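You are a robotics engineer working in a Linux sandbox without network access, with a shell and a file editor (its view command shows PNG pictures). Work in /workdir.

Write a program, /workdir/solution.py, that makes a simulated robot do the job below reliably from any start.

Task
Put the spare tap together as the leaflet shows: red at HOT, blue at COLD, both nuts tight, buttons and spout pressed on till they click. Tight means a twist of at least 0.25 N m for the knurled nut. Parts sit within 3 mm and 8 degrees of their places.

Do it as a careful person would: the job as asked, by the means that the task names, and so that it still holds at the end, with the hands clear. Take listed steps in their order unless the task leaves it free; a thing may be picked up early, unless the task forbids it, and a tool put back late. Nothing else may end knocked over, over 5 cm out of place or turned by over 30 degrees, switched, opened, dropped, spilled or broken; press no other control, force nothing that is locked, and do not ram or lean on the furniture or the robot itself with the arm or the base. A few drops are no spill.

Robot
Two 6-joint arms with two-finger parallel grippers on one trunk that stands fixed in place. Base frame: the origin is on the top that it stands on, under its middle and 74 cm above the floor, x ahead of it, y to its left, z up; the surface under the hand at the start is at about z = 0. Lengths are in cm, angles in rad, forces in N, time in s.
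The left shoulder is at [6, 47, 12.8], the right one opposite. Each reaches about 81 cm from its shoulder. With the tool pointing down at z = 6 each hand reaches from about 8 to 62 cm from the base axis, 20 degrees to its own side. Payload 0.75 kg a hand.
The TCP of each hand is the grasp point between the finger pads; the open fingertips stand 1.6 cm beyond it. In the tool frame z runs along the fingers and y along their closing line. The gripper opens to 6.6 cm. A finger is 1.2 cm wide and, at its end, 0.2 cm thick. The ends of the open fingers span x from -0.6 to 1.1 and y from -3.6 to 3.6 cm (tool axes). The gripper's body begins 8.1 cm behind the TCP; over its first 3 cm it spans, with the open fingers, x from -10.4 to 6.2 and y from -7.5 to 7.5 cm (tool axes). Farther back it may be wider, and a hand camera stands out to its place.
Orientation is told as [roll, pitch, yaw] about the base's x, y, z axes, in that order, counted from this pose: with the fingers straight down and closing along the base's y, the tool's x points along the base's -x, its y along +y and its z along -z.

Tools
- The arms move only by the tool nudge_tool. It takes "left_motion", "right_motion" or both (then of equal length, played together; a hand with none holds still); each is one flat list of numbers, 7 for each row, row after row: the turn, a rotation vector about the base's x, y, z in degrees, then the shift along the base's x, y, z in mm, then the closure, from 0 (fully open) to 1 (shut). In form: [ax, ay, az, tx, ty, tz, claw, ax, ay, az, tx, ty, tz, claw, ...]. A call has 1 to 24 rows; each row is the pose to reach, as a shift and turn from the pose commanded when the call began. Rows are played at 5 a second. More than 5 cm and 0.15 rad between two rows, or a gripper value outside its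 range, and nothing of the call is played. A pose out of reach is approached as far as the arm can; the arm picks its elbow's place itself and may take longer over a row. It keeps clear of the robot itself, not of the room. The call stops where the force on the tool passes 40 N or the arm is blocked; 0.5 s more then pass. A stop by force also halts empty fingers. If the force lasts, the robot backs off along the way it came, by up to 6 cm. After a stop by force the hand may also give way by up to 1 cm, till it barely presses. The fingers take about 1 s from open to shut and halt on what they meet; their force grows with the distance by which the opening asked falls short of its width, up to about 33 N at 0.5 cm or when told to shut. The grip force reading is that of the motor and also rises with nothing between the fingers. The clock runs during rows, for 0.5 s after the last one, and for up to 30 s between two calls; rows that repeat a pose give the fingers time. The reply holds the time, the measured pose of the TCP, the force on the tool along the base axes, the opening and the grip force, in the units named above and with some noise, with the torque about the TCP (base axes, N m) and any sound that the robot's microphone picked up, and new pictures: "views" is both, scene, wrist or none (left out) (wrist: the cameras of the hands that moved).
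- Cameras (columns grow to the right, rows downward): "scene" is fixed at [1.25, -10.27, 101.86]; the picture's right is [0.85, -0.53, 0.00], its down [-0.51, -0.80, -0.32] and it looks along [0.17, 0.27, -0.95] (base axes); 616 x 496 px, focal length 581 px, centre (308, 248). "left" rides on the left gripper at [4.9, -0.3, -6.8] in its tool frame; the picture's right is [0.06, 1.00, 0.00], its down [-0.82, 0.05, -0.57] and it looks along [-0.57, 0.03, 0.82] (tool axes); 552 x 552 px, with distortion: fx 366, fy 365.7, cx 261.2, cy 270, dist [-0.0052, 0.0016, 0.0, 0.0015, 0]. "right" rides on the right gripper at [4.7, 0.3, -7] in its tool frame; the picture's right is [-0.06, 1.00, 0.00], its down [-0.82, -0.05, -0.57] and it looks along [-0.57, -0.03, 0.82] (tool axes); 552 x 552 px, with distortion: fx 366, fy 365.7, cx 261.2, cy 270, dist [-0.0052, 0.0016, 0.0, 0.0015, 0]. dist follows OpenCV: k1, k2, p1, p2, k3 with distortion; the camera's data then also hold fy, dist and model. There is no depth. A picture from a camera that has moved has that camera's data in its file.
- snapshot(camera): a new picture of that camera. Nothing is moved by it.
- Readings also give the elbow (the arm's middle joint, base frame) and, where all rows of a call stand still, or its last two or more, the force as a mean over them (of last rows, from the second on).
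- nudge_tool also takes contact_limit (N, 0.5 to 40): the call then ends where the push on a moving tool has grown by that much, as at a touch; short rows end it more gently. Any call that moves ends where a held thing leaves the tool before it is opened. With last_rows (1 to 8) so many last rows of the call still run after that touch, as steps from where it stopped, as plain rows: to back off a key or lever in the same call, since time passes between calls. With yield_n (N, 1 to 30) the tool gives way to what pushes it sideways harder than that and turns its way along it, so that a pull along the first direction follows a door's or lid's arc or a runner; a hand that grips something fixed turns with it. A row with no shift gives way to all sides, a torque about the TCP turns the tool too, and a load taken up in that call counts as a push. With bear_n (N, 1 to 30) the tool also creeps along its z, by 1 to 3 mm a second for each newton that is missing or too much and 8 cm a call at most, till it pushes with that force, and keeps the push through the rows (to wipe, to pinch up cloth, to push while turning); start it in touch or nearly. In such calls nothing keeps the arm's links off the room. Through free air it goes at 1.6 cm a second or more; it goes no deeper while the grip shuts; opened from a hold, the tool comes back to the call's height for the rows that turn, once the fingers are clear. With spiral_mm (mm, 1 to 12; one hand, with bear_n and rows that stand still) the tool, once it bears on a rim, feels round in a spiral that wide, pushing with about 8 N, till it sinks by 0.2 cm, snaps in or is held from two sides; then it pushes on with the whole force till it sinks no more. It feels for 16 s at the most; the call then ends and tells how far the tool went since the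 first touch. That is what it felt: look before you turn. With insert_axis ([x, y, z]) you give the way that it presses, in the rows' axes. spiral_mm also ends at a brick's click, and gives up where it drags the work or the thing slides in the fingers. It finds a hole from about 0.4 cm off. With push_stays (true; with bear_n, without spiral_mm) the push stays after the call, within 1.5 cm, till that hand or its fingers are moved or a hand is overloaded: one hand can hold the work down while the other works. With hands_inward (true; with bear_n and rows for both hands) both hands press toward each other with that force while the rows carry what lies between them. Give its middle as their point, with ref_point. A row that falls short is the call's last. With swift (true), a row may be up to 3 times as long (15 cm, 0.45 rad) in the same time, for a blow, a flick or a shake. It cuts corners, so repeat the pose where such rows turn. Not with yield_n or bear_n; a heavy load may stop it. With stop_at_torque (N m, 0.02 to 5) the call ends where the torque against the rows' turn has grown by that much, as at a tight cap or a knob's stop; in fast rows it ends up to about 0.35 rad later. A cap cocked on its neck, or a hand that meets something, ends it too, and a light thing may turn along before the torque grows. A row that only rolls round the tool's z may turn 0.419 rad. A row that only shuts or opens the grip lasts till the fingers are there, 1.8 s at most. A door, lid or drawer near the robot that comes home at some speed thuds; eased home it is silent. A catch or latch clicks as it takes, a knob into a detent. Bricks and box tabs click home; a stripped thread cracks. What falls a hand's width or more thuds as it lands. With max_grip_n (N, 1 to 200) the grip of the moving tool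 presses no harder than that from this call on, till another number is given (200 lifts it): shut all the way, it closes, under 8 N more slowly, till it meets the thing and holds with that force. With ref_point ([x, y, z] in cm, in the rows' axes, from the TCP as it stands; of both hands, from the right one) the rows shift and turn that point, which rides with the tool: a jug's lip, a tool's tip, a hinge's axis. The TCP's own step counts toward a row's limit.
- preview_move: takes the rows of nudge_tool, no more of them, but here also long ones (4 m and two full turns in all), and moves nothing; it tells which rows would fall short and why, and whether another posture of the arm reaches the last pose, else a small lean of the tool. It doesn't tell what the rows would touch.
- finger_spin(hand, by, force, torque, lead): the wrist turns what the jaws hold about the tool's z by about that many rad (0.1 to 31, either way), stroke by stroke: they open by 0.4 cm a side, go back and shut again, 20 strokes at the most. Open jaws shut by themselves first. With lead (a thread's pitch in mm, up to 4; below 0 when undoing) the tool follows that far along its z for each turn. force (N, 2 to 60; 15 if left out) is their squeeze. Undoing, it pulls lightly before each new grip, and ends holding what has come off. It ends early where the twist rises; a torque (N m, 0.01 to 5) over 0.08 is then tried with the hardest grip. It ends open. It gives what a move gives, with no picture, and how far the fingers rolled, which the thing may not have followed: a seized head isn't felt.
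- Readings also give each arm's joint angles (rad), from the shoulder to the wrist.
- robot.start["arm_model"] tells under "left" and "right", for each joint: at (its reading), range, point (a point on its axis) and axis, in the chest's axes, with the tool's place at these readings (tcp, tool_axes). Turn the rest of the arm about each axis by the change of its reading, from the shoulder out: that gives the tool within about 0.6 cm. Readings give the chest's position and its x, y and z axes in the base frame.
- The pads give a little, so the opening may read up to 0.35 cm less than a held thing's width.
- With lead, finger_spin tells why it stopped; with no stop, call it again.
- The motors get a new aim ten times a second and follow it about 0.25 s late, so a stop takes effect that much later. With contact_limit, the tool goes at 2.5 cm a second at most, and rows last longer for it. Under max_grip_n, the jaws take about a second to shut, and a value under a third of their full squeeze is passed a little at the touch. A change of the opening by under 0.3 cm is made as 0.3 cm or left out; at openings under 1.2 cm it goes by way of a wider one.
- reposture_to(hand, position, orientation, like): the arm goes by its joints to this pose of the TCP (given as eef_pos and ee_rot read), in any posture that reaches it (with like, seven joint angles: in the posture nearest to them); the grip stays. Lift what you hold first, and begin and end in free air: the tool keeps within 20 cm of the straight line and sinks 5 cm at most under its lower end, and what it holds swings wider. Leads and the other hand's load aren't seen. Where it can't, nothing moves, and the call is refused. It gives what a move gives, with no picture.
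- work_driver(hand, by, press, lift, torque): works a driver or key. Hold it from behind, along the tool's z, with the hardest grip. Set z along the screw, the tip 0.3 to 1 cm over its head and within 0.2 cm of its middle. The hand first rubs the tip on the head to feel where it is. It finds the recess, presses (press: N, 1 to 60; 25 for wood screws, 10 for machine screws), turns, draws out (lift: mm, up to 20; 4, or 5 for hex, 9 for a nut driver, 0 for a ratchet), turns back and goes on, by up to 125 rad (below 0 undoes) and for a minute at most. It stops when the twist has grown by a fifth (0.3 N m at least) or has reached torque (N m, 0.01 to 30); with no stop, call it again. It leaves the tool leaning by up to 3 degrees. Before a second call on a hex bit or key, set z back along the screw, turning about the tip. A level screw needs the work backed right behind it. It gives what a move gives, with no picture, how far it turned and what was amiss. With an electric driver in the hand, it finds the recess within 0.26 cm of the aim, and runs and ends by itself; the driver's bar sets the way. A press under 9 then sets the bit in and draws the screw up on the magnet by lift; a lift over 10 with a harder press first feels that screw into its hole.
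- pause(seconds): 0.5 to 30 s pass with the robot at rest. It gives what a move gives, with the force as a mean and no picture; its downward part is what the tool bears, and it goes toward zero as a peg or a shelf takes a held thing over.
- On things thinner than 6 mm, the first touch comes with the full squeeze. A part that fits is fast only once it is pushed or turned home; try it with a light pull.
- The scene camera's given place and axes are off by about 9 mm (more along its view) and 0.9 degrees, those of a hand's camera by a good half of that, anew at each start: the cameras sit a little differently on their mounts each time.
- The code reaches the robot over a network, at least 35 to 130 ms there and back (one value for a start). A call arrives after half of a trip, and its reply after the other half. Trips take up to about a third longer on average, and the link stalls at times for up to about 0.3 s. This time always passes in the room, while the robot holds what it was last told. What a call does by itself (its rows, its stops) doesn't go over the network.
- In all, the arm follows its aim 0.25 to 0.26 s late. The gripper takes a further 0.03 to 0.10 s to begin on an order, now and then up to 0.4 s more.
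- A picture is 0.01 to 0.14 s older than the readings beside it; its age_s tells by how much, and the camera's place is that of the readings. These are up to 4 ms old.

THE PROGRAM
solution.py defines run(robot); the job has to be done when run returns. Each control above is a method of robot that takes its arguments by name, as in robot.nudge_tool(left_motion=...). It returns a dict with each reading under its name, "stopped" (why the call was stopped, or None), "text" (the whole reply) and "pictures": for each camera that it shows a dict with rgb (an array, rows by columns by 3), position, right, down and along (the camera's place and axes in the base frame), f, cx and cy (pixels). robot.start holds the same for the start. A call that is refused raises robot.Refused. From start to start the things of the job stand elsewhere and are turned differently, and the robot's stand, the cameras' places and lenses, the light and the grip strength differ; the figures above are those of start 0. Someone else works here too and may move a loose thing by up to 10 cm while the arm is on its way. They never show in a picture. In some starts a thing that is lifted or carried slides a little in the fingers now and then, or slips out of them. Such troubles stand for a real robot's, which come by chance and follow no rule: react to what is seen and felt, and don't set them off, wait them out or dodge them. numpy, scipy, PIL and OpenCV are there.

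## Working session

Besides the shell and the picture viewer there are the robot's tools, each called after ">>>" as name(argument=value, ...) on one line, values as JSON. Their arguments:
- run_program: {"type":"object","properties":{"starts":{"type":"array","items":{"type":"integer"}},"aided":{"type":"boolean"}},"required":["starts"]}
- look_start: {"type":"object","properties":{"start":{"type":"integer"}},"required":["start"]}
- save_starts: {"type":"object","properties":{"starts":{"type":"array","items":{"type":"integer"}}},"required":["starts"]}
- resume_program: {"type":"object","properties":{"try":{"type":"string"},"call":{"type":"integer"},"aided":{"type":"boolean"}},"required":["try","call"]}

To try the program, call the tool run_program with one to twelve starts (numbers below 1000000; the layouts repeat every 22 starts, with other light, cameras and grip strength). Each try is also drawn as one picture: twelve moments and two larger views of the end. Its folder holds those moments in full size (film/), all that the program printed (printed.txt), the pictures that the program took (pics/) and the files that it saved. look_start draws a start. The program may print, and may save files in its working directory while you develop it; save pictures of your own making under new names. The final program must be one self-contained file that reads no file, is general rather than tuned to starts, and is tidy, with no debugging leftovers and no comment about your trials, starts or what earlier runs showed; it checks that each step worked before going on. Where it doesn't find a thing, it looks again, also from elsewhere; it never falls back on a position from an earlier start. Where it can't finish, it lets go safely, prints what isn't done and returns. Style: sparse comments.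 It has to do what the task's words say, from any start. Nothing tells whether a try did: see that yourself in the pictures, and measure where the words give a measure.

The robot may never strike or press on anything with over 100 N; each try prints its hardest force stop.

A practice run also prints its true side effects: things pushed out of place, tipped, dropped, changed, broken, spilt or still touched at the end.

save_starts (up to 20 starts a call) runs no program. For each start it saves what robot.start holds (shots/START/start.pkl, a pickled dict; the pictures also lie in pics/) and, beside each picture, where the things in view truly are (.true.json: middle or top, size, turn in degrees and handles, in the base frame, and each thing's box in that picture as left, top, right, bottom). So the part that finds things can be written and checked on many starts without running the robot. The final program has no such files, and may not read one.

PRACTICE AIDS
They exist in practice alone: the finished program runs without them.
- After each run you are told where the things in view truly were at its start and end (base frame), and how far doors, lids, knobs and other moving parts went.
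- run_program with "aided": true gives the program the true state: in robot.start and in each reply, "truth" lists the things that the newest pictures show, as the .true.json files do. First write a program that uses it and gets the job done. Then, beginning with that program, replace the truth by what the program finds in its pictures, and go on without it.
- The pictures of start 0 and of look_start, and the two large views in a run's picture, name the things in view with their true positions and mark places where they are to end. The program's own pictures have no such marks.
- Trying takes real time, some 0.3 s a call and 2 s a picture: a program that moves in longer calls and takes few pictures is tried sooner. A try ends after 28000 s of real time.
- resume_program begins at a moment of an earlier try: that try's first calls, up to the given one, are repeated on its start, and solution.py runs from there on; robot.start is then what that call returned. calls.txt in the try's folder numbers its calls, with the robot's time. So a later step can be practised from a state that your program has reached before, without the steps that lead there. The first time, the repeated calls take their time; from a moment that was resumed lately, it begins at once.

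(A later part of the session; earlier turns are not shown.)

```bash
cd /workdir; cat dev/src/b_models.py dev/src/f_world.py
```

```text
DECK_TOP, SEAT_SPACING = 4.0, 10.0
FULL_GAP = 6.6
PINCH = np.array([0.35, 0.0, 1.25])  # where the fingertips meet a part, in the tool frame


def deck_model():
    m = Model(0.35).loft([rect(4.5, 14.5, 2.3, 0.15), rect(4.5, 14.5, 3.9, 0.15), rect(4.4, 14.4, DECK_TOP, 0.1)], WHITE)
    for side in (-1, 0, 1):
        at = (0, side * SEAT_SPACING, DECK_TOP)
        m.loft([rect(2.2, 2.2, 0, 0.24), rect(2.2, 2.2, 0.42, 0.24), rect(2.12, 2.12, 0.5, 0.16)], BRASS, at)
        if side:
            m.loft([circle(1.55, 0.5), circle(1.55, 2.13), circle(1.44, 2.24)], BRASS, at)
            m.box((-4.5, 13.5 * side - 1, 0), (4.5, 13.5 * side + 1, 2.3), WOOD, fitted=False)
            m.box((-1.1, 15.6 * side - 1.1, 0), (1.1, 15.6 * side + 1.1, 0.3), WHITE, fitted=False)
        else:
            m.loft([rect(0.87, 0.87, 0.5), rect(0.87, 0.87, 3.48), rect(0.67, 0.67, 3.68)], BRASS, at)
    return m


def leaflet_model():
    side = [(-9.6, 0.1), (-9.3, 0.1), (4.8, 26.3), (4.5, 26.3)]
    m = Model(0.8).loft([[(y, -x, z) for y, z in side] for x in (-21.1, 21.1)], WHITE)
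    return m.box((-9.3, -21.1, 0), (9.6, 21.1, 0.3), WHITE, fitted=False)


def spout_stand_model():
    m = Model(0.3).box((-4, -6.25, 0), (4, 6.25, 1.4), WOOD)
    for y in (-2.75, 2.75):  # the peg is at one of these two places
        m.box((-0.8, y - 0.8, 1.4), (0.8, y + 0.8, 3.3), WOOD, fitted=False)
    return m


def cartridge_model(colour):
    m = Model(0.15).loft([circle(1.04, 0), circle(1.04, 1.7)], colour)
    m.box((-1.44, -0.24, 1.4), (1.44, 0.24, 1.75), BRASS)
    m.loft([circle(0.65, 1.7, 16), circle(0.65, 3.07, 16)], BRASS)
    m.box((-0.38, -0.38, 3.07), (0.38, 0.38, 5.32), BRASS)
    return m.loft([circle(0.3, 5.32, 12), circle(0.3, 6.2, 12)], BRASS)


def slab_model(half, height, bevel, foot=0.0):
    rings = [rect(half, half, foot, 0.25), rect(half, half, height - bevel, 0.25), rect(half - 0.3, half - 0.3, height, 0.1)]
    return Model(0.15).loft(rings, BRASS)


def disc_model(radius, height, chamfer, colour):
    return Model(0.15).loft([circle(radius, 0), circle(radius, height - chamfer), circle(radius - chamfer, height)], colour)


def spout_model():
    m = Model(0.25).loft([rect(2.02, 2.02, 0, 0.2), rect(2.02, 2.02, 8.4, 0.2)], BRASS)
    m.loft([rect(half, half, z, r) for half, z, r in ((2.04, 8.25, 0.2), (2.19, 8.4, 0.25), (2.19, 9.53, 0.25), (1.87, 9.97, 0.1))], BRASS)
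    outer = [(-1.9, 8.26), (-3.7, 9.61), (-5.6, 10.41), (-7.6, 10.63), (-9.5, 10.21), (-11.0, 9.26), (-12.15, 7.91)]
    inner = [(-1.9, 5.6), (-3.8, 7.76), (-5.6, 8.8), (-7.4, 9.17), (-9.0, 8.9), (-10.3, 8.14), (-11.11, 7.21)]
    w = 1.48
    m.loft([[(a, w, b), (a, -w, b), (c, -w, d), (c, w, d)] for (a, b), (c, d) in zip(outer, inner)], BRASS, convex=False)
    return m.loft([circle(0.65, 6.6, 8), circle(0.65, 7.7, 8)], DARK, (-10.7, 0, 0), fitted=False)


def finger_model(gap, root=-5.6):
    m = Model(0.15)
    for side in (1, -1):
        rings = []
        for z in (root, 1.6):
            t = (1.6 - z) / 4.1
            x0, x1, y0, y1 = -0.13 - 1.485 * t, 0.87 + 0.81 * t, gap / 2 + 0.415 * t, gap / 2 + 0.16 + 1.82 * t
            rings.append([(x1, side * y1, z), (x0, side * y1, z), (x0, side * y0, z), (x1, side * y0, z)])
        m.loft(rings, DARK)
    m.done()
    m.n1[m.points[:, 2] < -2.2] = 0  # only the tapered ends are fitted
    return m


def block(lo, hi, cell=1.6):
    """Points that fill a box."""
    axes = [np.linspace(a, b, 2 + int((b - a) / cell)) for a, b in zip(lo, hi)]
    return np.stack(np.meshgrid(*axes), -1).reshape(-1, 3)


PALM = np.vstack([block((-3, -7.5, -11.1), (3, 7.5, -8.1), 2.2), block((-11.2, -2.4, -13.5), (-6, 2.4, -8.1), 2.8),
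                  block((3, -1, -8.5), (6.2, 1, -6.0), 2.6), block((-3.5, -3.5, -22), (3.5, 3.5, -14), 4.1)])


def hand_points(gap):
    tips = block((0, 0, -1), (1, 1, 1), 0.6)
    points = []
    for z in (1.6, 1.0, 0.2, -1.0, -2.5, -4.0, -6.0):
        t = (1.6 - max(z, -4.0)) / 4.1
        x = -0.13 - 1.485 * t + tips[:, 0] * (1 + 2.3 * t + (z < -3))
        y = np.sign(tips[:, 2] + 0.01) * (gap / 2 + 0.415 * t + np.round(tips[:, 1]) * (0.16 + 1.4 * t))
        points.append(np.unique(np.c_[x, y, np.full(len(x), z)], axis=0))
    return np.vstack(points + [PALM])


OPEN_HAND = hand_points(FULL_GAP)


class Kind:
    """A sort of thing: its shape, how many there are, and the turn about z that leaves it looking the same."""

    def __init__(self, name, model, colour, count=1, symmetry=0, loose=True):
        self.name, self.model, self.colour = name, model.done(), colour
        self.count, self.symmetry, self.loose = count, symmetry, loose
        self.size = norm(model.corners[:, :2], axis=1).max()

    def resting(self, R):
        """The pose with that orientation in which it stands on the table, its middle over the origin."""
        middle = R[:3, :3] @ self.model.centre
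        return shifted(R, -np.r_[middle[:2], apply(R, self.model.corners)[:, 2].min()])

    def variants(self, T, step=30):
        """The poses in which it looks the same."""
        return [T @ turn(EZ, yaw) for yaw in range(0, 360, self.symmetry or step)]


DECK = Kind("deck", deck_model(), WHITE, symmetry=180, loose=False)
LEAFLET = Kind("leaflet", leaflet_model(), WHITE, symmetry=360, loose=False)
SPOUT_STAND = Kind("spout stand", spout_stand_model(), WOOD, symmetry=180, loose=False)
CARTRIDGE_STAND = Kind("cartridge stand", Model(0.3).box((-5, -2.2, 0), (5, 2.2, 1.4), WOOD), WOOD, symmetry=180, loose=False)
RED_CARTRIDGE = Kind("red cartridge", cartridge_model(RED), RED, symmetry=180)
BLUE_CARTRIDGE = Kind("blue cartridge", cartridge_model(BLUE), BLUE, symmetry=180)
NUT = Kind("nut", disc_model(1.89, 1.6, 0.06, BRASS).hole(circle(0.756, 1.6)), BRASS, 2)
COVER = Kind("cover", slab_model(2.6, 3.3, 0.44).hole(circle(0.733, 3.3)), BRASS, 2, 90)
HANDLE = Kind("handle", slab_model(2.2, 2.1, 0.3, 0.7).hole(rect(0.433, 0.433, 2.1))
              .loft([circle(1.2, 0, 12), circle(1.2, 0.7, 12)], BRASS, fitted=False), BRASS, 2, 90)
RED_BUTTON = Kind("red button", disc_model(0.99, 1.17, 0.14, RED), RED)
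BLUE_BUTTON = Kind("blue button", disc_model(0.99, 1.17, 0.14, BLUE), BLUE)
FLANGE = Kind("flange", slab_model(2.7, 1.3, 0.3).hole(rect(0.968, 0.968, 1.3)), BRASS, 1, 90)
SPOUT = Kind("spout", spout_model(), BRASS, symmetry=360)
CARTRIDGES, BUTTONS = (RED_CARTRIDGE, BLUE_CARTRIDGE), (RED_BUTTON, BLUE_BUTTON)
ON_TABLE = (*CARTRIDGES, NUT, COVER, HANDLE, *BUTTONS, FLANGE, SPOUT, SPOUT_STAND, CARTRIDGE_STAND)


# ------------------------------------------------------------------- world

ON_TOP = ([0.4, 0.4, 0.02], [0.3, 0.3, 8])
TABLE_TOP = Model().box((-4, -58, 0), (70, 60, 0.1), TABLE).done()
ROBOT = Model()
ROBOT.loft([circle(5.5, 0, 12), circle(5.5, 12, 12), circle(4.5, 70, 12)], DARK)
for _y in (-47, 47):
    ROBOT.loft([circle(10.8, 0, 12), circle(10.8, 1.6, 12)], DARK, (6, _y, 0))
    ROBOT.loft([circle(7.5, 0, 12), circle(7.5, 17, 12)], DARK, (6, _y, 0))
ROBOT.done()
SIDES = [turn(EX, 90), turn(EX, -90)]


class Thing:
    """A thing that has been seen. Its pose counts from its parent: the table (None), the deck or an arm."""

    def __init__(self, kalman, kind, T, cov):
        self.kalman, self.kind, self.model = kalman, kind, kind.model
        self.local, self.parent, self.fixed = T, None, False
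        self.nearest, self.seen_in = np.inf, None
        self.credit = self.quality = self.visible = self.bare = 0.0
        kalman.add(self, cov)

    def pose(self):
        return self.local if self.parent is None else self.parent.pose() @ self.local

    def jacobian(self):
        J = self.kalman.rows(self, np.eye(6))
        return J if self.parent is None else J + adjoint(inv(self.local)) @ self.parent.jacobian()

    def amend(self, step):
        self.local = self.local @ twist(step)

    def attach(self, parent, T, cov):
        self.parent, self.local = parent, T if parent is None else inv(parent.pose()) @ T
        self.kalman.loosen(self.slot, cov, 0.0)

    def middle(self):
        return apply(self.pose(), self.model.centre)

    def play(self):
        """How it may have moved unseen."""
        if self.kind is DECK or self.fixed:
            return spread(0.001, 0.01)
        if self.parent is None and self.kind is not SPOUT:
            return spread(*ON_TOP, self.pose())
        return spread(0.25, 4)


def rests(kind):
    """The ways in which a kind of thing may be found on the table."""
    if kind is SPOUT:
        upright = kind.resting(np.eye(4))
        return [kind.resting(R) for R in (*SIDES, turn(EY, -16), turn(EY, -33))] + [shifted(upright, 1.4 * EZ)]
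    return [kind.resting(np.eye(4))]


def credit(found, visible, away):
    """How far a fit can be trusted to tell what a thing is."""
    return found.quality * min(visible / 0.9, 1) * min(25 / away, 1) ** 0.5


class World:
    """What the hand cameras have seen so far."""

    def __init__(self, kalman):
        self.kalman, self.things, self.doubts = kalman, [], []
        self.cells = np.array([(x, y, 1.0) for x in np.arange(-1, 67, 3) for y in np.arange(-54, 57, 3)])
        self.cells = self.cells[ROBOT.clearance(self.cells) > 0]
        self.unseen = np.ones(len(self.cells), bool)

    def find(self, kind):
        return [t for t in self.things if t.kind is kind]

    def add(self, kind, T, cov):
        self.things.append(Thing(self.kalman, kind, T, cov))
        return self.things[-1]

    def remove(self, thing):
        note("remove", thing.kind.name, thing.middle())  #D
        self.things.remove(thing)
        self.kalman.remove(thing)

    def bodies(self, arm, but=()):
        base = inv(arm.camera())
        return [(t.model, base @ t.pose()) for t in self.things if t not in but]

    def expect(self, thing, arm):
        """Pose of a thing in a hand's camera, its derivative by the filter's state, and its covariance."""
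        O = thing.pose()
        J = thing.jacobian() - adjoint(inv(O) @ arm.pose()) @ arm.jacobian()
        return inv(arm.camera()) @ O, J, J @ self.kalman.P @ J.T + spread(0.002, 0.01)

    def absorb(self, thing, arm, found):
        T, J, cov = self.expect(thing, arm)
        ray = inv(T)[:3, 3] - thing.model.centre
        size = min(thing.model.radius, 3 if thing.kind is LEAFLET else 15)
        floor = spread(0.01 + 0.0006 * norm(ray) + 0.1 * (thing.kind is LEAFLET), 1.3 / size)
        floor[:3, :3] += np.outer(ray, ray) * (0.002 + 0.015 / size) ** 2
        blur = np.linalg.inv(np.eye(6) + found.info @ floor)
        info, moved = blur @ found.info, untwist(inv(T) @ found.T)
        surprise = moved @ np.linalg.solve(np.eye(6) + info @ cov, info @ moved)
        if surprise > 30 and thing.kind is DECK:
            self.kalman.loosen(arm.slot[17:], arm.DRIFT * min(surprise / 10, 25))
        elif surprise > 30 and thing.fixed:
            return
        elif surprise > 30:
            self.kalman.loosen(thing.slot, thing.play())
        self.kalman.correct(J, info, info @ moved + blur @ found.pull)
        note("  saw", thing.kind.name, "q %.2f n %.0f chi %.0f" % (found.quality, found.amount, surprise), "d %.0f" % norm(ray), moved * [10, 10, 10, 57, 57, 57], level=1 if surprise > 30 else 2)  #D

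    def track(self, view, arm, thing):
        """Look for a known thing where it should be. False if the picture speaks against it."""
        T, _, cov = self.expect(thing, arm)
        away, others = norm(apply(T, thing.model.centre)), self.bodies(arm, [thing])
        visible, bare = view.agreement(thing.model, T, others)
        thing.visible, thing.bare, thing.quality = visible, bare, 0.0
        if visible < 0.12 or away > 55 + 2 * thing.model.radius:
            return True
        cov = 2 * cov + 0.25 * thing.play()
        doubt = view.f * np.sqrt(np.trace(cov[:3, :3]) + np.trace(cov[3:, 3:]) * thing.model.radius ** 2 / 4) / away
        found = fit(view, thing.model, T, cov, others, [r for r in (25, 12) if r < 4 * doubt] + [5, 3],
                    lifted=thing.parent is not None)
        thing.quality = found.quality
        if found.quality > 0.45 and found.amount > 6 and (visible > 0.4 or thing.parent or not thing.kind.loose):
            self.absorb(thing, arm, found)
            thing.seen_in, thing.credit = view, max(thing.credit, credit(found, visible, away))
            return True
        note("  no fit", thing.kind.name, "vis %.2f bare %.2f q %.2f n %.0f d %.0f" % (visible, bare, found.quality, found.amount, away), level=1 if visible > 0.5 else 2)  #D
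        if thing.parent is None and thing.kind in ON_TABLE and visible > 0.5 and bare > 0.6 and doubt < 15:
            self.doubts.append(thing.middle())
            self.remove(thing)
        return visible < 0.5

    def slid(self, view, arm, evidence, kind, poses, slide):
        """The best of these poses after sliding each over the table to where the picture has it."""
        C = arm.camera()
        (gain, offset), T = max(((evidence.match(kind.model, inv(C) @ T, kind.colour, slide), T) for T in poses),
                                key=lambda m: m[0][0])
        at = apply(T, kind.model.centre * [1, 1, kind is not LEAFLET])
        ray = C[:3, :3] @ view.rays(view.project(apply(inv(C), at)) + offset)
        return gain, shifted(T, C[:3, 3] + ray * (at[2] - C[2, 3]) / min(ray[2], -0.1) - at)

    def refined(self, view, arm, evidence, kind, T, step):
        for step, slide in ((step / 2, 0.04), (step / 4, 0.02)):
            here = pose(apply(T, kind.model.centre))
            poses = [here @ turn(EZ, a) @ inv(here) @ T for a in ((-step, 0, step) if kind.symmetry else (0,))]
            gain, T = self.slid(view, arm, evidence, kind, poses, slide * view.f)
        return gain, T

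    def unexplained(self, view, arm, but=()):
        free = (view.blocked < 0.01) & (view.mask(TABLE_TOP, inv(arm.camera())) > 0)
        for model, T in self.bodies(arm, but):
            free &= view.mask(model, T, 2 + int(0.15 * view.f / max(norm(apply(T, model.centre)), 10))) == 0
        return free

    def discover_fixture(self, view, arm, kind, xs, ys):
        evidence = Evidence(view, self.unexplained(view, arm), 4)
        poses = [standing(x, y, yaw) for x in xs for y in ys for yaw in range(-30, 31, 10)]
        T = self.refined(view, arm, evidence, kind, self.slid(view, arm, evidence, kind, poses, 50)[1], 10)[1]
        thing = self.add(kind, T, spread([3, 3, 0.02], [0.03, 0.03, 5]))
        T, _, cov = self.expect(thing, arm)
        found = fit(view, kind.model, T, cov, self.bodies(arm, [thing]), (25, 18, 12, 5, 3))
        vague = np.sqrt(np.linalg.inv(found.info + np.linalg.inv(spread([3, 3, 0.02], [0.1, 0.1, 5]))).diagonal()[:2].max())
        note("fixture", kind.name, thing.local[:2, 3], heading(thing.local), "q %.2f n %.0f vague %.2f" % (found.quality, found.amount, vague))  #D
        if found.quality > (0.6 if kind is DECK else 0.3) and found.amount > 25 and vague < 0.2:
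            self.absorb(thing, arm, found)
        else:
            self.remove(thing)

    def identify(self, view, arm, free, blob, unsure):
        """The kind and pose that best account for a patch of the picture, and how far that can be trusted."""
        C, (rows, columns), others = arm.camera(), np.nonzero(blob), self.bodies(arm, unsure)
        ray = C[:3, :3] @ view.rays(np.array([columns.mean(), rows.mean()]))
        away = (C[2, 3] - 1.5) / max(-ray[2], 0.1)
        scale, spot = view.f / away, C[:3, 3] + ray * away
        area = {m: view.looks[m][blob].sum() / scale ** 2 for m in (BRASS, RED, BLUE, WOOD)}
        if away > 55 or sum(area.values()) < 0.8:
            return None
        evidence = Evidence(view, free & (cv2.dilate(blob.astype(np.uint8), np.ones((9, 9)), iterations=3) > 0),
                            max(int(scale / 5 + 0.5), 1))
        slide, options = 0.5 * max(np.ptp(rows), np.ptp(columns)) + scale, []
        for kind in ON_TABLE:
            least = {BRASS: 22 if kind is SPOUT else 4, WOOD: 15}.get(kind.colour, 0.25)
            if area[kind.colour] > least:
                step = 15 if kind.symmetry != 180 or kind.colour == WOOD else 30
                for rest in rests(kind):
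                    level = apply(rest, kind.model.centre)[2]
                    at = (spot + ray * (level - 1.5) / ray[2]) * [1, 1, 0]
                    poses = [pose(at) @ turn(EZ, yaw) @ rest for yaw in range(0, kind.symmetry or 1, step)]
                    options.append((*self.slid(view, arm, evidence, kind, poses, slide), kind, step))
        options.sort(key=lambda o: -o[0])
        guesses = [(kind, self.refined(view, arm, evidence, kind, T, step)[1], 1.0)
                   for gain, T, kind, step in options[:4] if gain > 0.55 * options[0][0]]
        guesses += [(t.kind, t.pose(), 1.1) for t in unsure if blob[view.mask(t.model, inv(C) @ t.pose()) > 0].any()]
        most, best = 0, None
        for kind, T, favour in guesses:
            cov = spread([0.5, 0.5, 0.6], 8) if kind is SPOUT else spread([0.5, 0.5, 0.15], [0.7, 0.7, 10], T)
            found = fit(view, kind.model, inv(C) @ T, cov, others, (12, 8, 5, 3) if scale > 14 else (8, 5, 3))
            merit = evidence.match(kind.model, found.T, kind.colour, 0)[0] * (0.3 + found.quality) * favour
            visible, bare = view.agreement(kind.model, found.T, others)
            note("    try", kind.name, "merit %.1f q %.2f vis %.2f bare %.2f tilt %.0f" % (merit / scale ** 2, found.quality, visible, bare, tilt(T)), level=2)  #D
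            if found.quality > 0.45 and visible > 0.6 and bare < 0.25 and merit > most:
                most, best = merit, (kind, T, found, credit(found, visible, away))
        if best is None and sum(area.values()) > 1.5 and TABLE_TOP.clearance(spot[None] * [1, 1, 0])[0] < 0.5:
            self.doubts.append(spot)
        return best

    def admit(self, view, arm, kind, T, found, trust):
        """Enter what a picture shows, in place of what was thought to be there unless that was seen better."""
        O = arm.camera() @ found.T
        middle, body = apply(O, kind.model.centre), apply(O, kind.model.probes)
        rivals = [t for t in self.things if t.parent is None and t.kind in ON_TABLE
                  and (t.model.clearance(apply(inv(t.pose()), body), 0.1) < 0).mean() > (0.02 if t.kind is kind else 0.2)]
        same = [t for t in rivals if t.kind is kind and t.seen_in is view and norm(t.middle() - middle) < 0.5
                and min(angle(V, O) for V in kind.variants(t.pose(), 10)) < 17]
        if not same and any(t.credit > trust and (t.kind is not kind or t.seen_in is view) for t in rivals):
            return None
        for rival in rivals:
            if rival not in same[:1]:
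                self.remove(rival)
        if not same:
            same = [self.add(kind, T, spread(1.0, 10) if kind is SPOUT else spread([1, 1, 0.02], [0.3, 0.3, 15], T))]
            self.absorb(same[0], arm, found)
            note("new", kind.name, same[0].middle(), "yaw %.0f tilt %.0f q %.2f trust %.2f" % (heading(same[0].pose()), tilt(same[0].pose()), found.quality, trust))  #D
        thing = same[0]
        thing.seen_in, thing.nearest, thing.credit = view, norm(apply(found.T, kind.model.centre)), max(thing.credit, trust)
        return thing

    def discover(self, view, arm, unsure):
        """Account for whatever else lies on the table in this picture."""
        free = self.unexplained(view, arm, unsure)
        stuff = sum(view.looks[m] for m in (BRASS, RED, BLUE, WOOD)) > 0.5
        todo = cv2.morphologyEx((stuff & free).astype(np.uint8), cv2.MORPH_OPEN, np.ones((3, 3)))
        for _ in range(14):
            joined = cv2.morphologyEx(todo, cv2.MORPH_CLOSE, np.ones((5, 5)))
            count, labels, stats, _ = cv2.connectedComponentsWithStats(joined)
            if count < 2 or stats[1:, 4].max() < 45:
                break
            blob = labels == 1 + stats[1:, 4].argmax()
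            best = self.identify(view, arm, free, blob, unsure)
            thing = best and self.admit(view, arm, *best)
            if thing is None:
                todo[blob] = 0
                continue
            unsure = [t for t in unsure if t is not thing and t in self.things]
            covered = view.mask(thing.model, best[2].T, 3) > 0
            todo[covered if todo[covered & blob].sum() > 20 else covered | blob] = 0
            free &= ~covered

    def in_sight(self, view, C):
        """Which cells of the table a camera there would show well."""
        P = apply(inv(C), self.cells)
        clear = (P[:, 2] > 5) & (norm(P, axis=1) < 50) & view.inside(view.project(P))
        for d in (EX, -EX, EY, -EY):
            uv = view.project(P + 2.5 * d)
            clear &= view.inside(uv) & (view.sample(view.blocked, uv) < 0.01)
        large = [(t.model, inv(C) @ t.pose()) for t in self.things if t.kind in (DECK, LEAFLET, SPOUT)]
        clear[clear] = cast(large, unit(P[clear]))[0] > norm(P[clear], axis=1)
        return clear

    def look(self, arm, discover=True):
        view, eye = arm.picture(), arm.camera()[:3, 3]
        note(arm.hand, "LOOK", arm.pose()[:3, 3], level=2)  #D
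        unsure = []
        for thing in sorted(self.things, key=lambda t: (t.kind is not DECK, norm(t.middle() - eye))):
            agrees = self.track(view, arm, thing)
            if thing in self.things and thing.parent is None and thing.kind in ON_TABLE:
                closer = thing.visible > 0.85 and norm(thing.middle() - eye) < 0.75 * thing.nearest
                if not agrees or closer and thing.kind.loose:
                    unsure.append(thing)
        if discover:
            self.discover(view, arm, unsure)
            self.unseen &= ~self.in_sight(view, arm.camera())
        show(self, view, arm)  #D
        return view

    def obstacles(self, but=()):
        things = [t for t in self.things if t not in but and not isinstance(t.parent, Arm)]
        return [(t.model, inv(t.pose()), t.middle()) for t in things] + [(ROBOT, np.eye(4), ROBOT.centre)]


def clearance(points, obstacles, limit=3.0):
    lo, hi, least = points.min(0), points.max(0), limit
    for model, into, middle in obstacles:
        if norm(np.clip(middle, lo, hi) - middle) < model.radius + least:
            least = min(least, model.clearance(apply(into, points), max(least, 0.1)).min())
    return least
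```

```bash
cd /workdir; cat dev/src/e_arm.py dev/src/d_kin.py; cat dev/t13.py dev/ck.py
```

```text
class Filter:
    """Extended Kalman filter over the errors of the arms and the poses of the things."""

    def __init__(self):
        self.P, self.nodes = np.zeros((0, 0)), []

    def add(self, node, cov):
        node.slot = np.arange(len(cov)) + len(self.P)
        self.P = block_diag(self.P, cov)
        self.nodes.append(node)

    def remove(self, node):
        self.P = np.delete(np.delete(self.P, node.slot, 0), node.slot, 1)
        self.nodes.remove(node)
        for other in self.nodes:
            other.slot = other.slot - len(node.slot) * (other.slot[0] > node.slot[0])

    def loosen(self, slot, cov, keep=1.0):
        self.P[slot, :] *= keep
        self.P[:, slot] *= keep
        self.P[np.ix_(slot, slot)] += cov

    def rows(self, node, J):
        out = np.zeros((6, len(self.P)))
        out[:, node.slot] = J
        return out

    def correct(self, J, info, gradient):
        PJ = self.P @ J.T
        K = PJ @ np.linalg.inv(np.eye(6) + info @ J @ PJ)
        step = K @ gradient
        self.P -= K @ info @ PJ.T
        self.P = (self.P + self.P.T) / 2
        for node in self.nodes:
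            node.amend(step[node.slot])


# --------------------------------------------------------------------- arm

class Trouble(Exception):
    """A step did not go as planned and may be tried again."""


class Arm:
    """One arm: where its tool truly is, and how to get it somewhere despite the friction in its joints.

    The errors are six joint offsets, the sag of two joints, a shift of the base, a twist of the tool,
    and a small twist that holds only near the present posture.
    """

    DRIFT = spread(0.04, 0.13)
    JITTER = np.array([1.0, 2.0, 1.5, 1.0, 1.3, 1.3]) * 1e-3
    LAG = np.array([[3, 47, 15, 2, 4, 3], [-4, 4, -1, -2, -5, -3]]) * 1e-3  # behind the aim, moving down and up in angle

    def __init__(self, robot, hand, kalman):
        self.robot, self.hand, self.kalman = robot, hand, kalman
        self.chain = Chain(robot.start, hand)
        self.error = np.zeros(23)
        kalman.add(self, block_diag(np.diag(np.r_[[0.04] * 6, 0.01, 0.01, [0.35] * 3] ** 2), spread(0.05, 0.3), self.DRIFT))
        self.lag, self.bias, self.way = self.LAG.copy(), np.zeros(6), np.zeros(6, int)
        self.q = self.mount = self.balance = self.held = None
        self.read(robot.start)
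        self.aim, self.synced = self.q, False
        self.claw, self.clicks = 0.0, 0
        self.home = self.chain.joints(pose((23, 50 * self.chain.side, 26), DOWN))

    def read(self, reply):
        hand = self.hand
        self.reply = reply
        self.told = pose(reply[hand + "_eef_pos"], Rotation.from_euler("xyz", reply[hand + "_ee_rot"]).as_matrix() @ DOWN)
        q = self.chain.joints(self.told)
        if self.q is not None:
            keep = np.exp(-norm((q - self.q) * [4, 4, 3, 2, 2, 1]))
            self.kalman.loosen(self.slot[17:], (1 - keep ** 2) * self.DRIFT, keep)
            self.error[17:] *= keep
        self.q, self.gap = q, reply[hand + "_finger_gap"]
        self.force = np.array(reply.get(hand + "_mean force", reply[hand + "_force"]), float)
        self.twist = reply[hand + "_moment"][2]
        return reply

    def loads(self, q):
        upper, fore = np.sin(q[1] + self.chain.crank), np.sin(q[1] + q[2])
        return 0.6 * (upper + fore), fore

    def offsets(self, q):
        return self.error[:6] + np.r_[0, self.error[6:8] * self.loads(q), 0, 0, 0]

    def pose(self, q=None):
        q = self.q if q is None else q
        return shifted(self.chain.tool(q + self.offsets(q)), self.error[8:11]) @ twist(self.error[11:17] + self.error[17:])

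    def solve(self, T):
        q = self.chain.joints(shifted(T @ inv(twist(self.error[11:17] + self.error[17:])), -self.error[8:11]))
        return q - self.offsets(q - self.error[:6])

    def own_room(self, T):
        """How far the hand keeps from this arm's own turret."""
        points = apply(T, OPEN_HAND) - self.chain.shoulder
        return (norm(points[:, :2], axis=1) + np.maximum(points[:, 2] - 4.2, 0)).min() - 10.5

    def slack(self, T):
        """How far the nearest joint stays from its limit, in rad; below 0 where the pose is out of reach."""
        q, chain = self.solve(T), self.chain
        bend = min(q[2], q[2] + self.offsets(q)[2]) - chain.crank
        return min((q - chain.low).min() - 0.04, (chain.high - q).min() - 0.04, bend - 0.2, q[4] - 0.35,
                   0.06 * (self.own_room(T) - 1.7))

    def camera(self):
        return self.pose() @ self.mount

    def jacobian(self):
        own, J = adjoint(pose(R=self.pose()[:3, :3].T)), self.chain.jacobian(self.q)
        return self.kalman.rows(self, np.c_[own @ J, own @ J[:, 1:3] * self.loads(self.q), own[:, :3], np.eye(6), np.eye(6)])

    def amend(self, step):
        self.error += step

    def load_scale(self, q):
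        return np.array([1, 0.1 + 0.95 * max(self.loads(q)[0], 0.1), 1, 1, 1, 1])

    def aim_for(self, q, way):
        """The aim that brings each joint to q when it comes that way, or leaves it at rest where the way is 0."""
        share = (way + 1) / 2
        return q - self.bias - (self.lag[0] * (1 - share) + self.lag[1] * share) * self.load_scale(q)

    def learn(self, moved):
        """Take in how far these joints truly lag. After a stop it is the aim itself that is in doubt."""
        surplus = moved * (self.aim_for(self.q, self.way) - self.aim)
        if self.synced:
            self.bias = np.clip(self.bias + 0.45 * surplus, -0.03, 0.03)
            self.lag[(self.way > 0).astype(int), range(6)] += 0.15 * surplus
            self.lag = np.clip(self.lag, self.LAG - 0.006, self.LAG + 0.006)
        else:
            self.aim = self.aim + 0.7 * surplus

    def call(self, control, **arguments):
        try:
            reply = self.read(getattr(self.robot, control)(**arguments))
        except self.robot.Refused:
            raise Trouble("a move was refused")
        self.clicks += "snap" in reply["text"] or "click" in reply["text"]
        if reply["stopped"] or "out of reach" in reply["text"]:
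            self.aim, self.synced = self.q, False
            raise Trouble("the arm was stopped")

    def play(self, aims, views="none", **options):
        """Run rows through these joint aims."""
        for first in range(0, len(aims), 24):
            part, origin, rows = aims[first:first + 24], self.chain.tool(self.aim), []
            for aim in part:
                T = self.chain.tool(aim)
                rows += [*np.degrees(rotvec(T @ inv(origin))), *(10 * (T - origin)[:3, 3]), self.claw]
            self.call("nudge_tool", **{self.hand + "_motion": [float(v) for v in rows]}, views=views, **options)
            self.aim = part[-1]

    def steps(self, a, b, pace):
        poses = [self.chain.tool(a + (b - a) * s) for s in np.linspace(0, 1, 5)]
        rows = 4 * max(max(distance(A, B) / pace, angle(A, B) / 7.5) for A, B in zip(poses, poses[1:]))
        return list(np.linspace(a, b, int(np.ceil(max(rows, 0.1))) + 1)[1:])

    def follow(self, path, pace=3.5, **options):
        """Go through these joint angles, aiming past each by what the friction holds back."""
        aims, q, run = [self.aim], self.q, np.zeros(6)
        self.bias = self.bias * (0.5 if norm(path[-1] - q) > 0.5 else 1)
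        for goal in path:
            moving = np.abs(goal - q) > 0.002
            way = np.where(moving, np.sign(goal - q), self.way).astype(int)
            turning, self.way = way != self.way, way
            taken_up = aims[-1] + 0.85 * turning * (self.aim_for(q, way) - aims[-1])
            for aim in [taken_up] * int(turning.any()) + [np.where(moving, self.aim_for(goal, way), aims[-1])]:
                aims += self.steps(aims[-1], np.clip(aim, self.chain.low + 0.01, self.chain.high - 0.01), pace)
            run = run * ~turning + moving * np.abs(goal - q)
            q = np.where(moving, goal, q)
        self.play(aims[1:] + aims[-1:], **options)
        self.learn(run > 0.015)

    def relax(self):
        """Aim where the joints stand, so that the tool pushes nowhere."""
        self.way, self.bias = np.zeros(6, int), np.zeros(6)
        self.play(self.steps(self.aim, self.aim_for(self.q, self.way), 2.0))

    def glide(self, T, pace=2.0, **options):
        """Move the tool along a straight line."""
        start = self.pose()
        count = int(max(distance(start, T) / 2, angle(start, T) / 7)) + 1
        self.follow([self.solve(blend(start, T, (k + 1) / count)) for k in range(count)], pace, **options)

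    def sync(self):
        """Rows count from the commanded pose; this makes it known again. Only for free air."""
        self.way = np.array([0, -1, -1, 0, 0, 0])
        aim = self.aim_for(self.q, self.way)
        T = self.chain.tool(aim)
        self.call("reposture_to", hand=self.hand, position=[float(v) for v in T[:3, 3]],
                  orientation=[float(v) for v in Rotation.from_matrix(T[:3, :3] @ DOWN).as_euler("xyz")],
                  like=self.reply[self.hand + "_joint angles"])
        self.aim, self.synced = aim, True

    def adjust(self, T, point, tolerance):
        """One correction toward T, made with those joints whose sticking does least harm. False if none helps."""
        now = self.pose()
        at = apply(now, point)
        miss = np.r_[apply(T, point) - at, rotvec(T @ inv(now))] / tolerance
        J = self.chain.jacobian(self.q)
        J[:3] += np.cross(J[3:].T, at - now[:3, 3]).T
        J /= tolerance[:, None]
        best, best_step = miss @ miss - 0.5, None
        for used in map(np.array, itertools.product((False, True), repeat=6)):
            A, step = J[:, used], np.zeros(6)
            step[used] = np.linalg.solve(A.T @ A + 100 * np.eye(used.sum()), A.T @ miss)
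            turning = np.sign(step) != self.way
            jitter = used * (self.JITTER + turning * 0.1 * (self.lag[0] - self.lag[1]))
            cost = ((miss - J @ step) ** 2).sum() + 0.5 * ((J * jitter) ** 2).sum()
            if cost < best:
                best, best_step = cost, step
        if best_step is None:
            return False
        before = self.q  #D
        used = best_step != 0
        self.way = way = np.where(used, np.sign(best_step), self.way).astype(int)
        least = np.maximum(0.3 * np.abs(best_step), 0.0007)
        aim = self.aim + used * way * np.maximum((self.aim_for(self.q + best_step, way) - self.aim) * way, least)
        self.play(self.steps(self.aim, aim, 1.0) + [aim])
        note(self.hand, "adjust", miss * tolerance * [10, 10, 10, 57, 57, 57], "want", best_step * 1e3, "got", (self.q - before) * 1e3, "lag", (self.q - self.aim) * 1e3, self.force, level=2)  #D
        self.learn(used)
        return True

    def settle(self, T, point=PINCH, side=0.05, height=0.15, degrees=0.7, tries=6):
        """Bring a point of the tool to where it is at T. Returns how far off it stays."""
        tolerance = np.r_[side, side, height, [rad(degrees)] * 3]
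        for _ in range(tries):
            if not self.adjust(T, point, tolerance):
                break
        return norm(apply(T, point) - apply(self.pose(), point))

    def lower(self, T, push, beyond=0.0, step=0.4):
        """Go down to T and a little beyond, till the push has grown by so much or it clicks. Returns the height still left."""
        start = self.pose()
        depth, change = start[2, 3] - T[2, 3], self.solve(T) - self.q
        moving = np.abs(change) > 0.004
        moving[1] = True
        change[1] = max(change[1], 1e-3)
        resting = self.aim_for(self.q, np.zeros(6))
        free = self.force[2] if self.way[1] > 0 else 5.0
        self.way = (np.sign(change) * moving).astype(int)
        gone, clicks = 0.0, self.clicks
        while gone < depth + beyond - 0.01:
            pushing = self.force[2] - free > 3
            gone = min(gone + (0.25 if pushing else step), depth + beyond)
            goal = shifted(blend(start, T, np.clip(gone / max(depth, 0.01), 0, 1)), -EZ * max(gone - depth, 0))
            aim = np.where(moving, self.aim_for(self.solve(goal), self.way), resting)
            self.play(self.steps(self.aim, aim, 0.6) + [aim])
            note(self.hand, "lower %.2f of %.2f" % (gone, depth), (self.pose() - T)[:3, 3], "F", self.force, "gap", self.gap, level=2)  #D
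            if self.force[2] - free > push or self.clicks > clicks:
                break
        return self.pose()[2, 3] - T[2, 3]

    def set_gap(self, gap, rows=4, **options):
        self.claw = float(np.clip(1 - gap / FULL_GAP, 0, 1))
        self.play([self.aim] * rows, **options)

    def picture(self):
        self.play([self.aim], views="wrist")
        picture = self.reply["pictures"].get(self.hand) or self.robot.snapshot(camera=self.hand)["pictures"][self.hand]
        self.balance = table_colour(picture["rgb"], self.balance)
        view = View(picture, self.balance)
        if self.mount is None:
            told, model = inv(view.told) @ self.told, finger_model(self.gap, -2.5)
            fits = [fit(view, model, told, spread([0.42, 0.3, 0.52], 0.3), reaches=(25, 12, 5, 3), start=told @ pose((x, y, 0)))
                    for x in (-0.5, 0, 0.5) for y in (-0.4, 0, 0.4)]
            self.mount = inv(max(fits, key=lambda f: f.quality).T)
            note(self.hand, "mount", untwist(told @ self.mount), max(f.quality for f in fits))  #D
        view.blocked = view.mask(finger_model(self.gap), inv(self.mount), 3).astype(np.float32)
        return view


# -------------------------------------------------------------- kinematics

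DOWN = np.diag([-1.0, 1, -1])


class Chain:
    """One arm's links, from the robot's own arm model. Joints: waist, shoulder, elbow, roll, wrist, spin."""

    def __init__(self, start, hand):
        model, used = start["arm_model"][hand], [0, 1, 3, 4, 5, 6]
        chest = pose(start["chest position"], np.array(start["chest axes"]).T)
        point = apply(chest, np.array(model["point"])[used])
        self.shoulder = point[1]
        self.upper, self.fore = norm(point[2] - point[1]), norm(point[4] - point[2])
        self.hand = norm(apply(chest, model["tcp"]) - point[4])
        self.side = 1 if hand == "left" else -1
        rise = np.arcsin((point[2, 2] - point[1, 2]) / self.upper)
        if (point[2] - point[1])[:2] @ (point[4] - point[1])[:2] < 0:
            rise = np.pi - rise
        self.crank = np.pi / 2 - rise - model["at"][1]
        limits = np.array(model["range"])[used]
        self.low, self.high = limits[:, 0], limits[:, 1]

    def frames(self, q):
        """Tool pose, and a point and the axis of each joint."""
        A = rot(EZ * q[0])
        B = A @ rot(EY * (q[1] + self.crank - np.pi / 2))
        C = A @ rot(EY * (q[1] + q[2] - np.pi / 2))
        D = C @ rot(EX * q[3])
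        E = D @ rot(EY * q[4])
        elbow = self.shoulder + B[:, 0] * self.upper
        wrist = elbow + C[:, 0] * self.fore
        R = E @ rot(EX * q[5]) @ np.array([[0, 0, 1.0], [0, 1, 0], [-1, 0, 0]])
        points = np.array([self.shoulder, self.shoulder, elbow, wrist, wrist, wrist])
        return pose(wrist + E[:, 0] * self.hand, R), points, np.array([EZ, A[:, 1], A[:, 1], C[:, 0], D[:, 1], E[:, 0]])

    def tool(self, q):
        return self.frames(q)[0]

    def jacobian(self, q):
        """Shift and turn of the TCP, in base axes, for each joint."""
        T, points, axes = self.frames(q)
        return np.vstack([np.cross(axes, T[:3, 3] - points).T, axes.T])

    def stretch(self, T):
        return norm(T[:3, 3] - T[:3, 2] * self.hand - self.shoulder)

    def joints(self, T):
        w = T[:3, 3] - T[:3, 2] * self.hand - self.shoulder
        a, b = self.upper, self.fore
        d = np.clip(norm(w), 5, a + b - 1e-3)
        waist = np.arctan2(w[1], w[0])
        rise = np.arctan2(w[2], np.hypot(w[0], w[1])) + np.arccos((a * a + d * d - b * b) / (2 * a * d))
        bend = np.pi - np.arccos((a * a + b * b - d * d) / (2 * a * b))
        M = (rot(EZ * waist) @ rot(EY * (bend - rise))).T @ T[:3, :3]
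        wrist, roll = np.arccos(np.clip(M[0, 2], -1, 1)), np.arctan2(M[1, 2], -M[2, 2])
        N = (rot(EX * roll) @ rot(EY * wrist)).T @ M
        return np.array([waist, np.pi / 2 - rise - self.crank, bend + self.crank, roll, wrist, np.arctan2(N[2, 1], N[1, 1])])
exec(open('/workdir/dev/ck.py').read())
import time
def fix(j):
    for a in j.arms: a.bias=np.zeros(6); a.held_well=True
    for t in j.world.things: t.quality=0
    return j
for r,k in (('49',-1),('50',-1),('54',-1)):
    j=fix(load(cks('017_start'+r)[k])); kind,side=STEPS[len(j.placed)]
    for th in j.loose(kind):
        t=time.time(); P=Planner(j,th); p=P.plan(j.home_of(kind,side)); print(r,kind.name,th.middle(),p and (p[0].hand,p[1].lean,p[2][:3,3],p[3]),'%.1f'%(time.time()-t))
        if p:
            arm,g,end,_=p; T=th.pose()@g.T; print('  own',arm.own_room(T)); arm.gap=g.width; arm.q=arm.solve(shifted(T,4.5*EZ)); th.attach(arm,arm.pose()@inv(g.T),spread(.1,1)); arm.held=th; arm.grip=g
            t=time.time(); path=j.route(arm,arm.solve(shifted(end@g.T,(9 if p[3] else 4)*EZ))); print('  route',[arm.pose(q)[:3,3] for q in path],'%.1f'%(time.time()-t))
            t=time.time(); print('  carry',Planner(j,th).carry(arm,None)[0][:3,3],'%.1f'%(time.time()-t))
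            for sw in (40,-40,80,-80):
                L=th.local; th.local=pose(PINCH)@turn(EY,sw)@pose(-PINCH)@L; t=time.time()
                try: e=Planner(j,th).carry(arm,None)[0]; print('  swung',sw,e[:3,3],tilt(e),'%.1f'%(time.time()-t))
                except Trouble as x: print('  swung',sw,x,'%.1f'%(time.time()-t))
                th.local=L
            break
import sys,os,runpy,types,pickle,glob
os.makedirs('/tmp/ckw',exist_ok=True); os.chdir('/tmp/ckw')
M=types.ModuleType('solution'); sys.modules['solution']=M; exec(open('/workdir/solution.py').read(),M.__dict__); globals().update({k:v for k,v in M.__dict__.items() if not k.startswith('__')})
def load(p):
    with open(p,'rb') as f:
        u=_U(f); u.robot=None; return u.load()[0]
def cks(r): return sorted(glob.glob(f'/workdir/runs/{r}/ck/*.pkl'),key=lambda p:int(os.path.basename(p)[:-4]))
import json
def states(r):
    f=open(f'/workdir/runs/{r}/states.pkl','rb'); out=[]
    while True:
        try: out.append(pickle.load(f))
        except EOFError: break
    pics=[p for p in sorted(glob.glob(f'/workdir/runs/{r}/pics/*.png'),key=lambda p:int(os.path.basename(p).split('_')[0])) if not os.path.basename(p).startswith('000')]
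    for s,p in zip(out[::-1],pics[::-1]): s['pic']=p; assert s['hand'] in p
    return {s['call']:s for s in out}
KIND={k.name:k for k in _kinds()}
def view_of(s):
    p=json.load(open(s['pic'][:-3]+'json')); p['rgb']=cv2.imread(s['pic'])[...,::-1]; v=View(p,s['balance'])
    v.blocked=v.mask(finger_model(s['gap']),inv(s['mount']),3).astype(np.float32); return v
def draw(v,items,text=''):
    im=np.ascontiguousarray((255*(np.clip(v.rgb[...,::-1],0,255)/255.)**.7).astype('uint8'))
    for m,T,c in items:
        for p in Outline(v,m,T,(),1).uv: cv2.circle(im,(int(round(p[0])),int(round(p[1]))),1,c,-1)
    im=im[::-1,::-1].copy(); cv2.putText(im,text,(4,18),0,.6,(0,255,255),2); return im
sys.path.insert(0,'/workdir/dev'); from mont import mont
```

```bash
cd /workdir; cat dev/lg.sh; grep -h "TROUBLE\|GAVE\|refind\|drawn\|search trouble" runs/019_start*/log.txt | cut -c1-160 | head -60; for r in runs/019_start*; do echo $r $(grep -c TROUBLE $r/log.txt) $(tail -1 $r/log.txt); done; grep -h "twists" runs/019_start*/log.txt | cut -c1-170 | head -40
```

```text
#!/bin/bash
# usage: lg.sh RUNPREFIX [from] [to]
for d in /workdir/runs/$1*; do echo "== $d"; grep -v '^~' $d/log.txt | awk -v a=${2:-0} -v b=${3:-99999} '$1>=a && $1<=b' | grep -E "${PAT:-TROUBLE|GAVE|twists|pressed|remove|TEXT|refind|REFUSED}" | sed -e 's/np.float64//g' -e 's/the commanded pose is now the measured one//' -e 's/(the readings are from after the stop)//' -e 's/  */ /g' | cut -c1-${W:-200}; tail -4 $d/printed.txt; done
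 72 refind best 18 q 0.70 plain 16 q 0.73
 124 TROUBLE the nut is not where it was
 240 refind best 27 q 0.63 plain 26 q 0.63
 243 refind best 19 q 0.63 plain 17 q 0.59
 339 refind best 48 q 0.71 plain 42 q 0.64
 367 refind best 27 q 0.51 plain 27 q 0.51
 421 refind best 42 q 0.75 plain 19 q 0.41
 446 refind best 40 q 0.73 plain 22 q 0.44
 465 refind best 38 q 0.71 plain 37 q 0.70
 468 refind best 48 q 0.86 plain 23 q 0.63
 691 refind best 26 q 0.67 plain 23 q 0.61
 694 refind best 27 q 0.68 plain 26 q 0.66
 737 TROUBLE the spout did not click
 70 refind best 14 q 0.76 plain 5 q 0.59
 165 refind best 33 q 0.73 plain 25 q 0.62
 283 refind best 35 q 0.69 plain 32 q 0.66
 411 refind best 26 q 0.61 plain 19 q 0.42
 549 refind best 19 q 0.95 plain 19 q 0.95
 663 TROUBLE the spout is not where it was
 680 refind best 31 q 0.67 plain 25 q 0.60
 682 refind best 29 q 0.67 plain 26 q 0.60
 78 refind best 13 q 0.69 plain 8 q 0.64
 93 refind best 15 q 0.65 plain 12 q 0.63
 108 refind best 18 q 0.66 plain 16 q 0.64
 111 refind best 15 q 0.55 plain 11 q 0.51
 122 refind best 15 q 0.60 plain 11 q 0.54
 125 refind best 16 q 0.62 plain 13 q 0.62
 138 refind best 12 q 0.57 plain 8 q 0.44
 141 refind best 14 q 0.62 plain 11 q 0.65
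 155 refind best 15 q 0.70 plain 14 q 0.73
 156 TROUBLE the red cartridge does not go on
 205 refind best 17 q 0.70 plain 17 q 0.65
 403 refind best 16 q 0.53 plain 13 q 0.46
 406 refind best 16 q 0.53 plain 16 q 0.53
 470 TROUBLE the arm was stopped
 471 TROUBLE the arm was stopped
 472 TROUBLE the arm was stopped
 535 refind best 30 q 0.60 plain 28 q 0.49
 787 TROUBLE no grip was found for the spout
 789 TROUBLE no grip was found for the spout
 791 TROUBLE no grip was found for the spout
 793 TROUBLE no grip was found for the spout
 796 TROUBLE no grip was found for the spout
 799 TROUBLE no grip was found for the spout
 801 TROUBLE no grip was found for the spout
 803 TROUBLE no grip was found for the spout
 803 GAVE UP no grip was found for the spout
 145 refind best 27 q 0.70 plain 22 q 0.60
 344 TROUBLE the cover is not where it was
 391 refind best 31 q 0.55 plain 31 q 0.55
 465 refind best 37 q 0.73 plain 30 q 0.53
 468 refind best 58 q 0.78 plain 57 q 0.78
 524 refind best 31 q 0.70 plain 20 q 0.56
 527 refind best 52 q 0.91 plain 22 q 0.62
 592 refind best 47 q 0.85 plain 41 q 0.84
 305 TROUBLE the cover is not where it was
 346 refind best 25 q 0.57 plain 21 q 0.43
 374 refind best 27 q 0.59 plain 23 q 0.45
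 274 refind best 30 q 0.69 plain 27 q 0.62
 398 refind best 40 q 0.60 plain 39 q 0.60
runs/019_start48 2 753 cpu 62.562682893
runs/019_start49 1 753 cpu 52.448588268
runs/019_start53 12 804 cpu 89.564602925
runs/019_start54 1 808 cpu 59.911386476
runs/019_start58 1 683 cpu 37.583972101
runs/019_start59 0 744 cpu 49.84075171
runs/019_start60 1 788 cpu 56.043122857
runs/019_start61 2 826 cpu 50.240270893
runs/019_start62 1 835 cpu 61.089322322
runs/019_start63 3 755 cpu 58.320035663
runs/019_start64 4 819 cpu 41.875513109
runs/019_start65 1 752 cpu 45.684864952
 222 twists [0.0, 0.16, 0.18, 0.22, 0.26, 0.24, 0.31, 0.35, 0.34, 0.36, 0.34, 0.46, 0.39, 0.54, 0.53] 3.92
 321 twists [0.0, 0.08, 0.09, 0.18, 0.23, 0.27, 0.27, 0.28, 0.36, 0.39, 0.37, 0.38, 0.49, 0.52] 3.91
 220 twists [0.0, 0.04, 0.01, 0.04, 0.05, 0.04] 3.93
 262 twists [0.0, 0.12, 0.27, 0.29, 0.24, 0.19, 0.25, 0.34, 0.33, 0.34, 0.4, 0.45, 0.47] 3.89
 361 twists [0.0, 0.1, 0.22, 0.28, 0.27, 0.34, 0.4, 0.4, 0.44, 0.46] 3.89
 357 twists [0.0, 0.04, 0.08, 0.05, 0.06, 0.0] 3.94
 381 twists [0.0, 0.1, 0.22, 0.31, 0.31, 0.24, 0.19, 0.28, 0.22, 0.33, 0.41, 0.4, 0.39, 0.44, 0.49] 3.91
 467 twists [0.0, 0.05, 0.07, 0.03, 0.04, 0.03] 3.96
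 485 twists [0.0, 0.13, 0.46, 0.44] 3.93
 227 twists [0.0, 0.09, 0.18, 0.29, 0.3, 0.27, 0.33, 0.38, 0.42, 0.42] 3.9
 310 twists [0.0, 0.02, 0.06, 0.07, 0.07, 0.03] 3.94
 334 twists [0.0, -0.02, 0.3, 0.35, 0.39, 0.37, 0.38, 0.45, 0.46] 3.9
 168 twists [0.0, 0.04, 0.05, 0.05, 0.03, 0.06] 3.89
 209 twists [0.0, 0.01, 0.29, 0.34, 0.34, 0.38, 0.44, 0.41] 3.89
 295 twists [0.0, -0.01, 0.32, 0.37, 0.45, 0.44] 3.89
 253 twists [0.0, -0.05, 0.26, 0.31, 0.36, 0.38, 0.41, 0.41] 3.89
 353 twists [0.0, 0.13, 0.26, 0.31, 0.39, 0.38, 0.41, 0.44] 3.89
 215 twists [0.0, 0.03, 0.04, 0.01, 0.08, 0.05] 3.91
 239 twists [0.0, 0.3, 0.32, 0.33, 0.31, 0.41, 0.36, 0.47, 0.53] 3.91
 352 twists [0.0, -0.02, 0.29, 0.34, 0.42, 0.42] 3.88
 224 twists [0.0, 0.07, 0.19, 0.22, 0.27, 0.23, 0.25, 0.11, 0.22, 0.28, 0.33, 0.34, 0.41, 0.39, 0.42, 0.46] 3.88
 332 twists [0.0, 0.0, 0.26, 0.29, 0.34, 0.32, 0.36, 0.41, 0.39, 0.47, 0.5] 3.88
 238 twists [0.0, 0.05, 0.03, 0.04, 0.03, 0.07] 3.93
 265 twists [0.0, 0.16, 0.19, 0.24, 0.24, 0.27, 0.24, 0.24, 0.28, 0.4, 0.44, 0.44] 3.89
 356 twists [0.0, 0.05, 0.27, 0.29, 0.35, 0.41, 0.4, 0.49, 0.51] 3.89
 266 twists [0.0, -0.05, 0.28, 0.41, 0.37, 0.46, 0.53] 3.9
 374 twists [0.0, 0.14, 0.26, 0.28, 0.33, 0.33, 0.33, 0.38, 0.34, 0.42, 0.43] 3.9
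 180 twists [0.0, 0.03, 0.06, 0.06, 0.09, 0.01] 3.92
 211 twists [0.0, 0.05, 0.05, 0.04, 0.03, 0.04] 3.92
 226 twists [0.0, 0.03, 0.26, 0.37, 0.41, 0.41] 3.89
 340 twists [0.0, 0.08, 0.07, 0.07, 0.1, 0.09] 4.0
 346 twists [0.0, -0.02, 0.3, 0.34, 0.41, 0.43] 3.89
 258 twists [0.0, 0.23, 0.22, 0.1, 0.2, 0.23, 0.27, 0.46, 0.53] 3.88
 347 twists [0.0, 0.48, 0.54] 3.91
```

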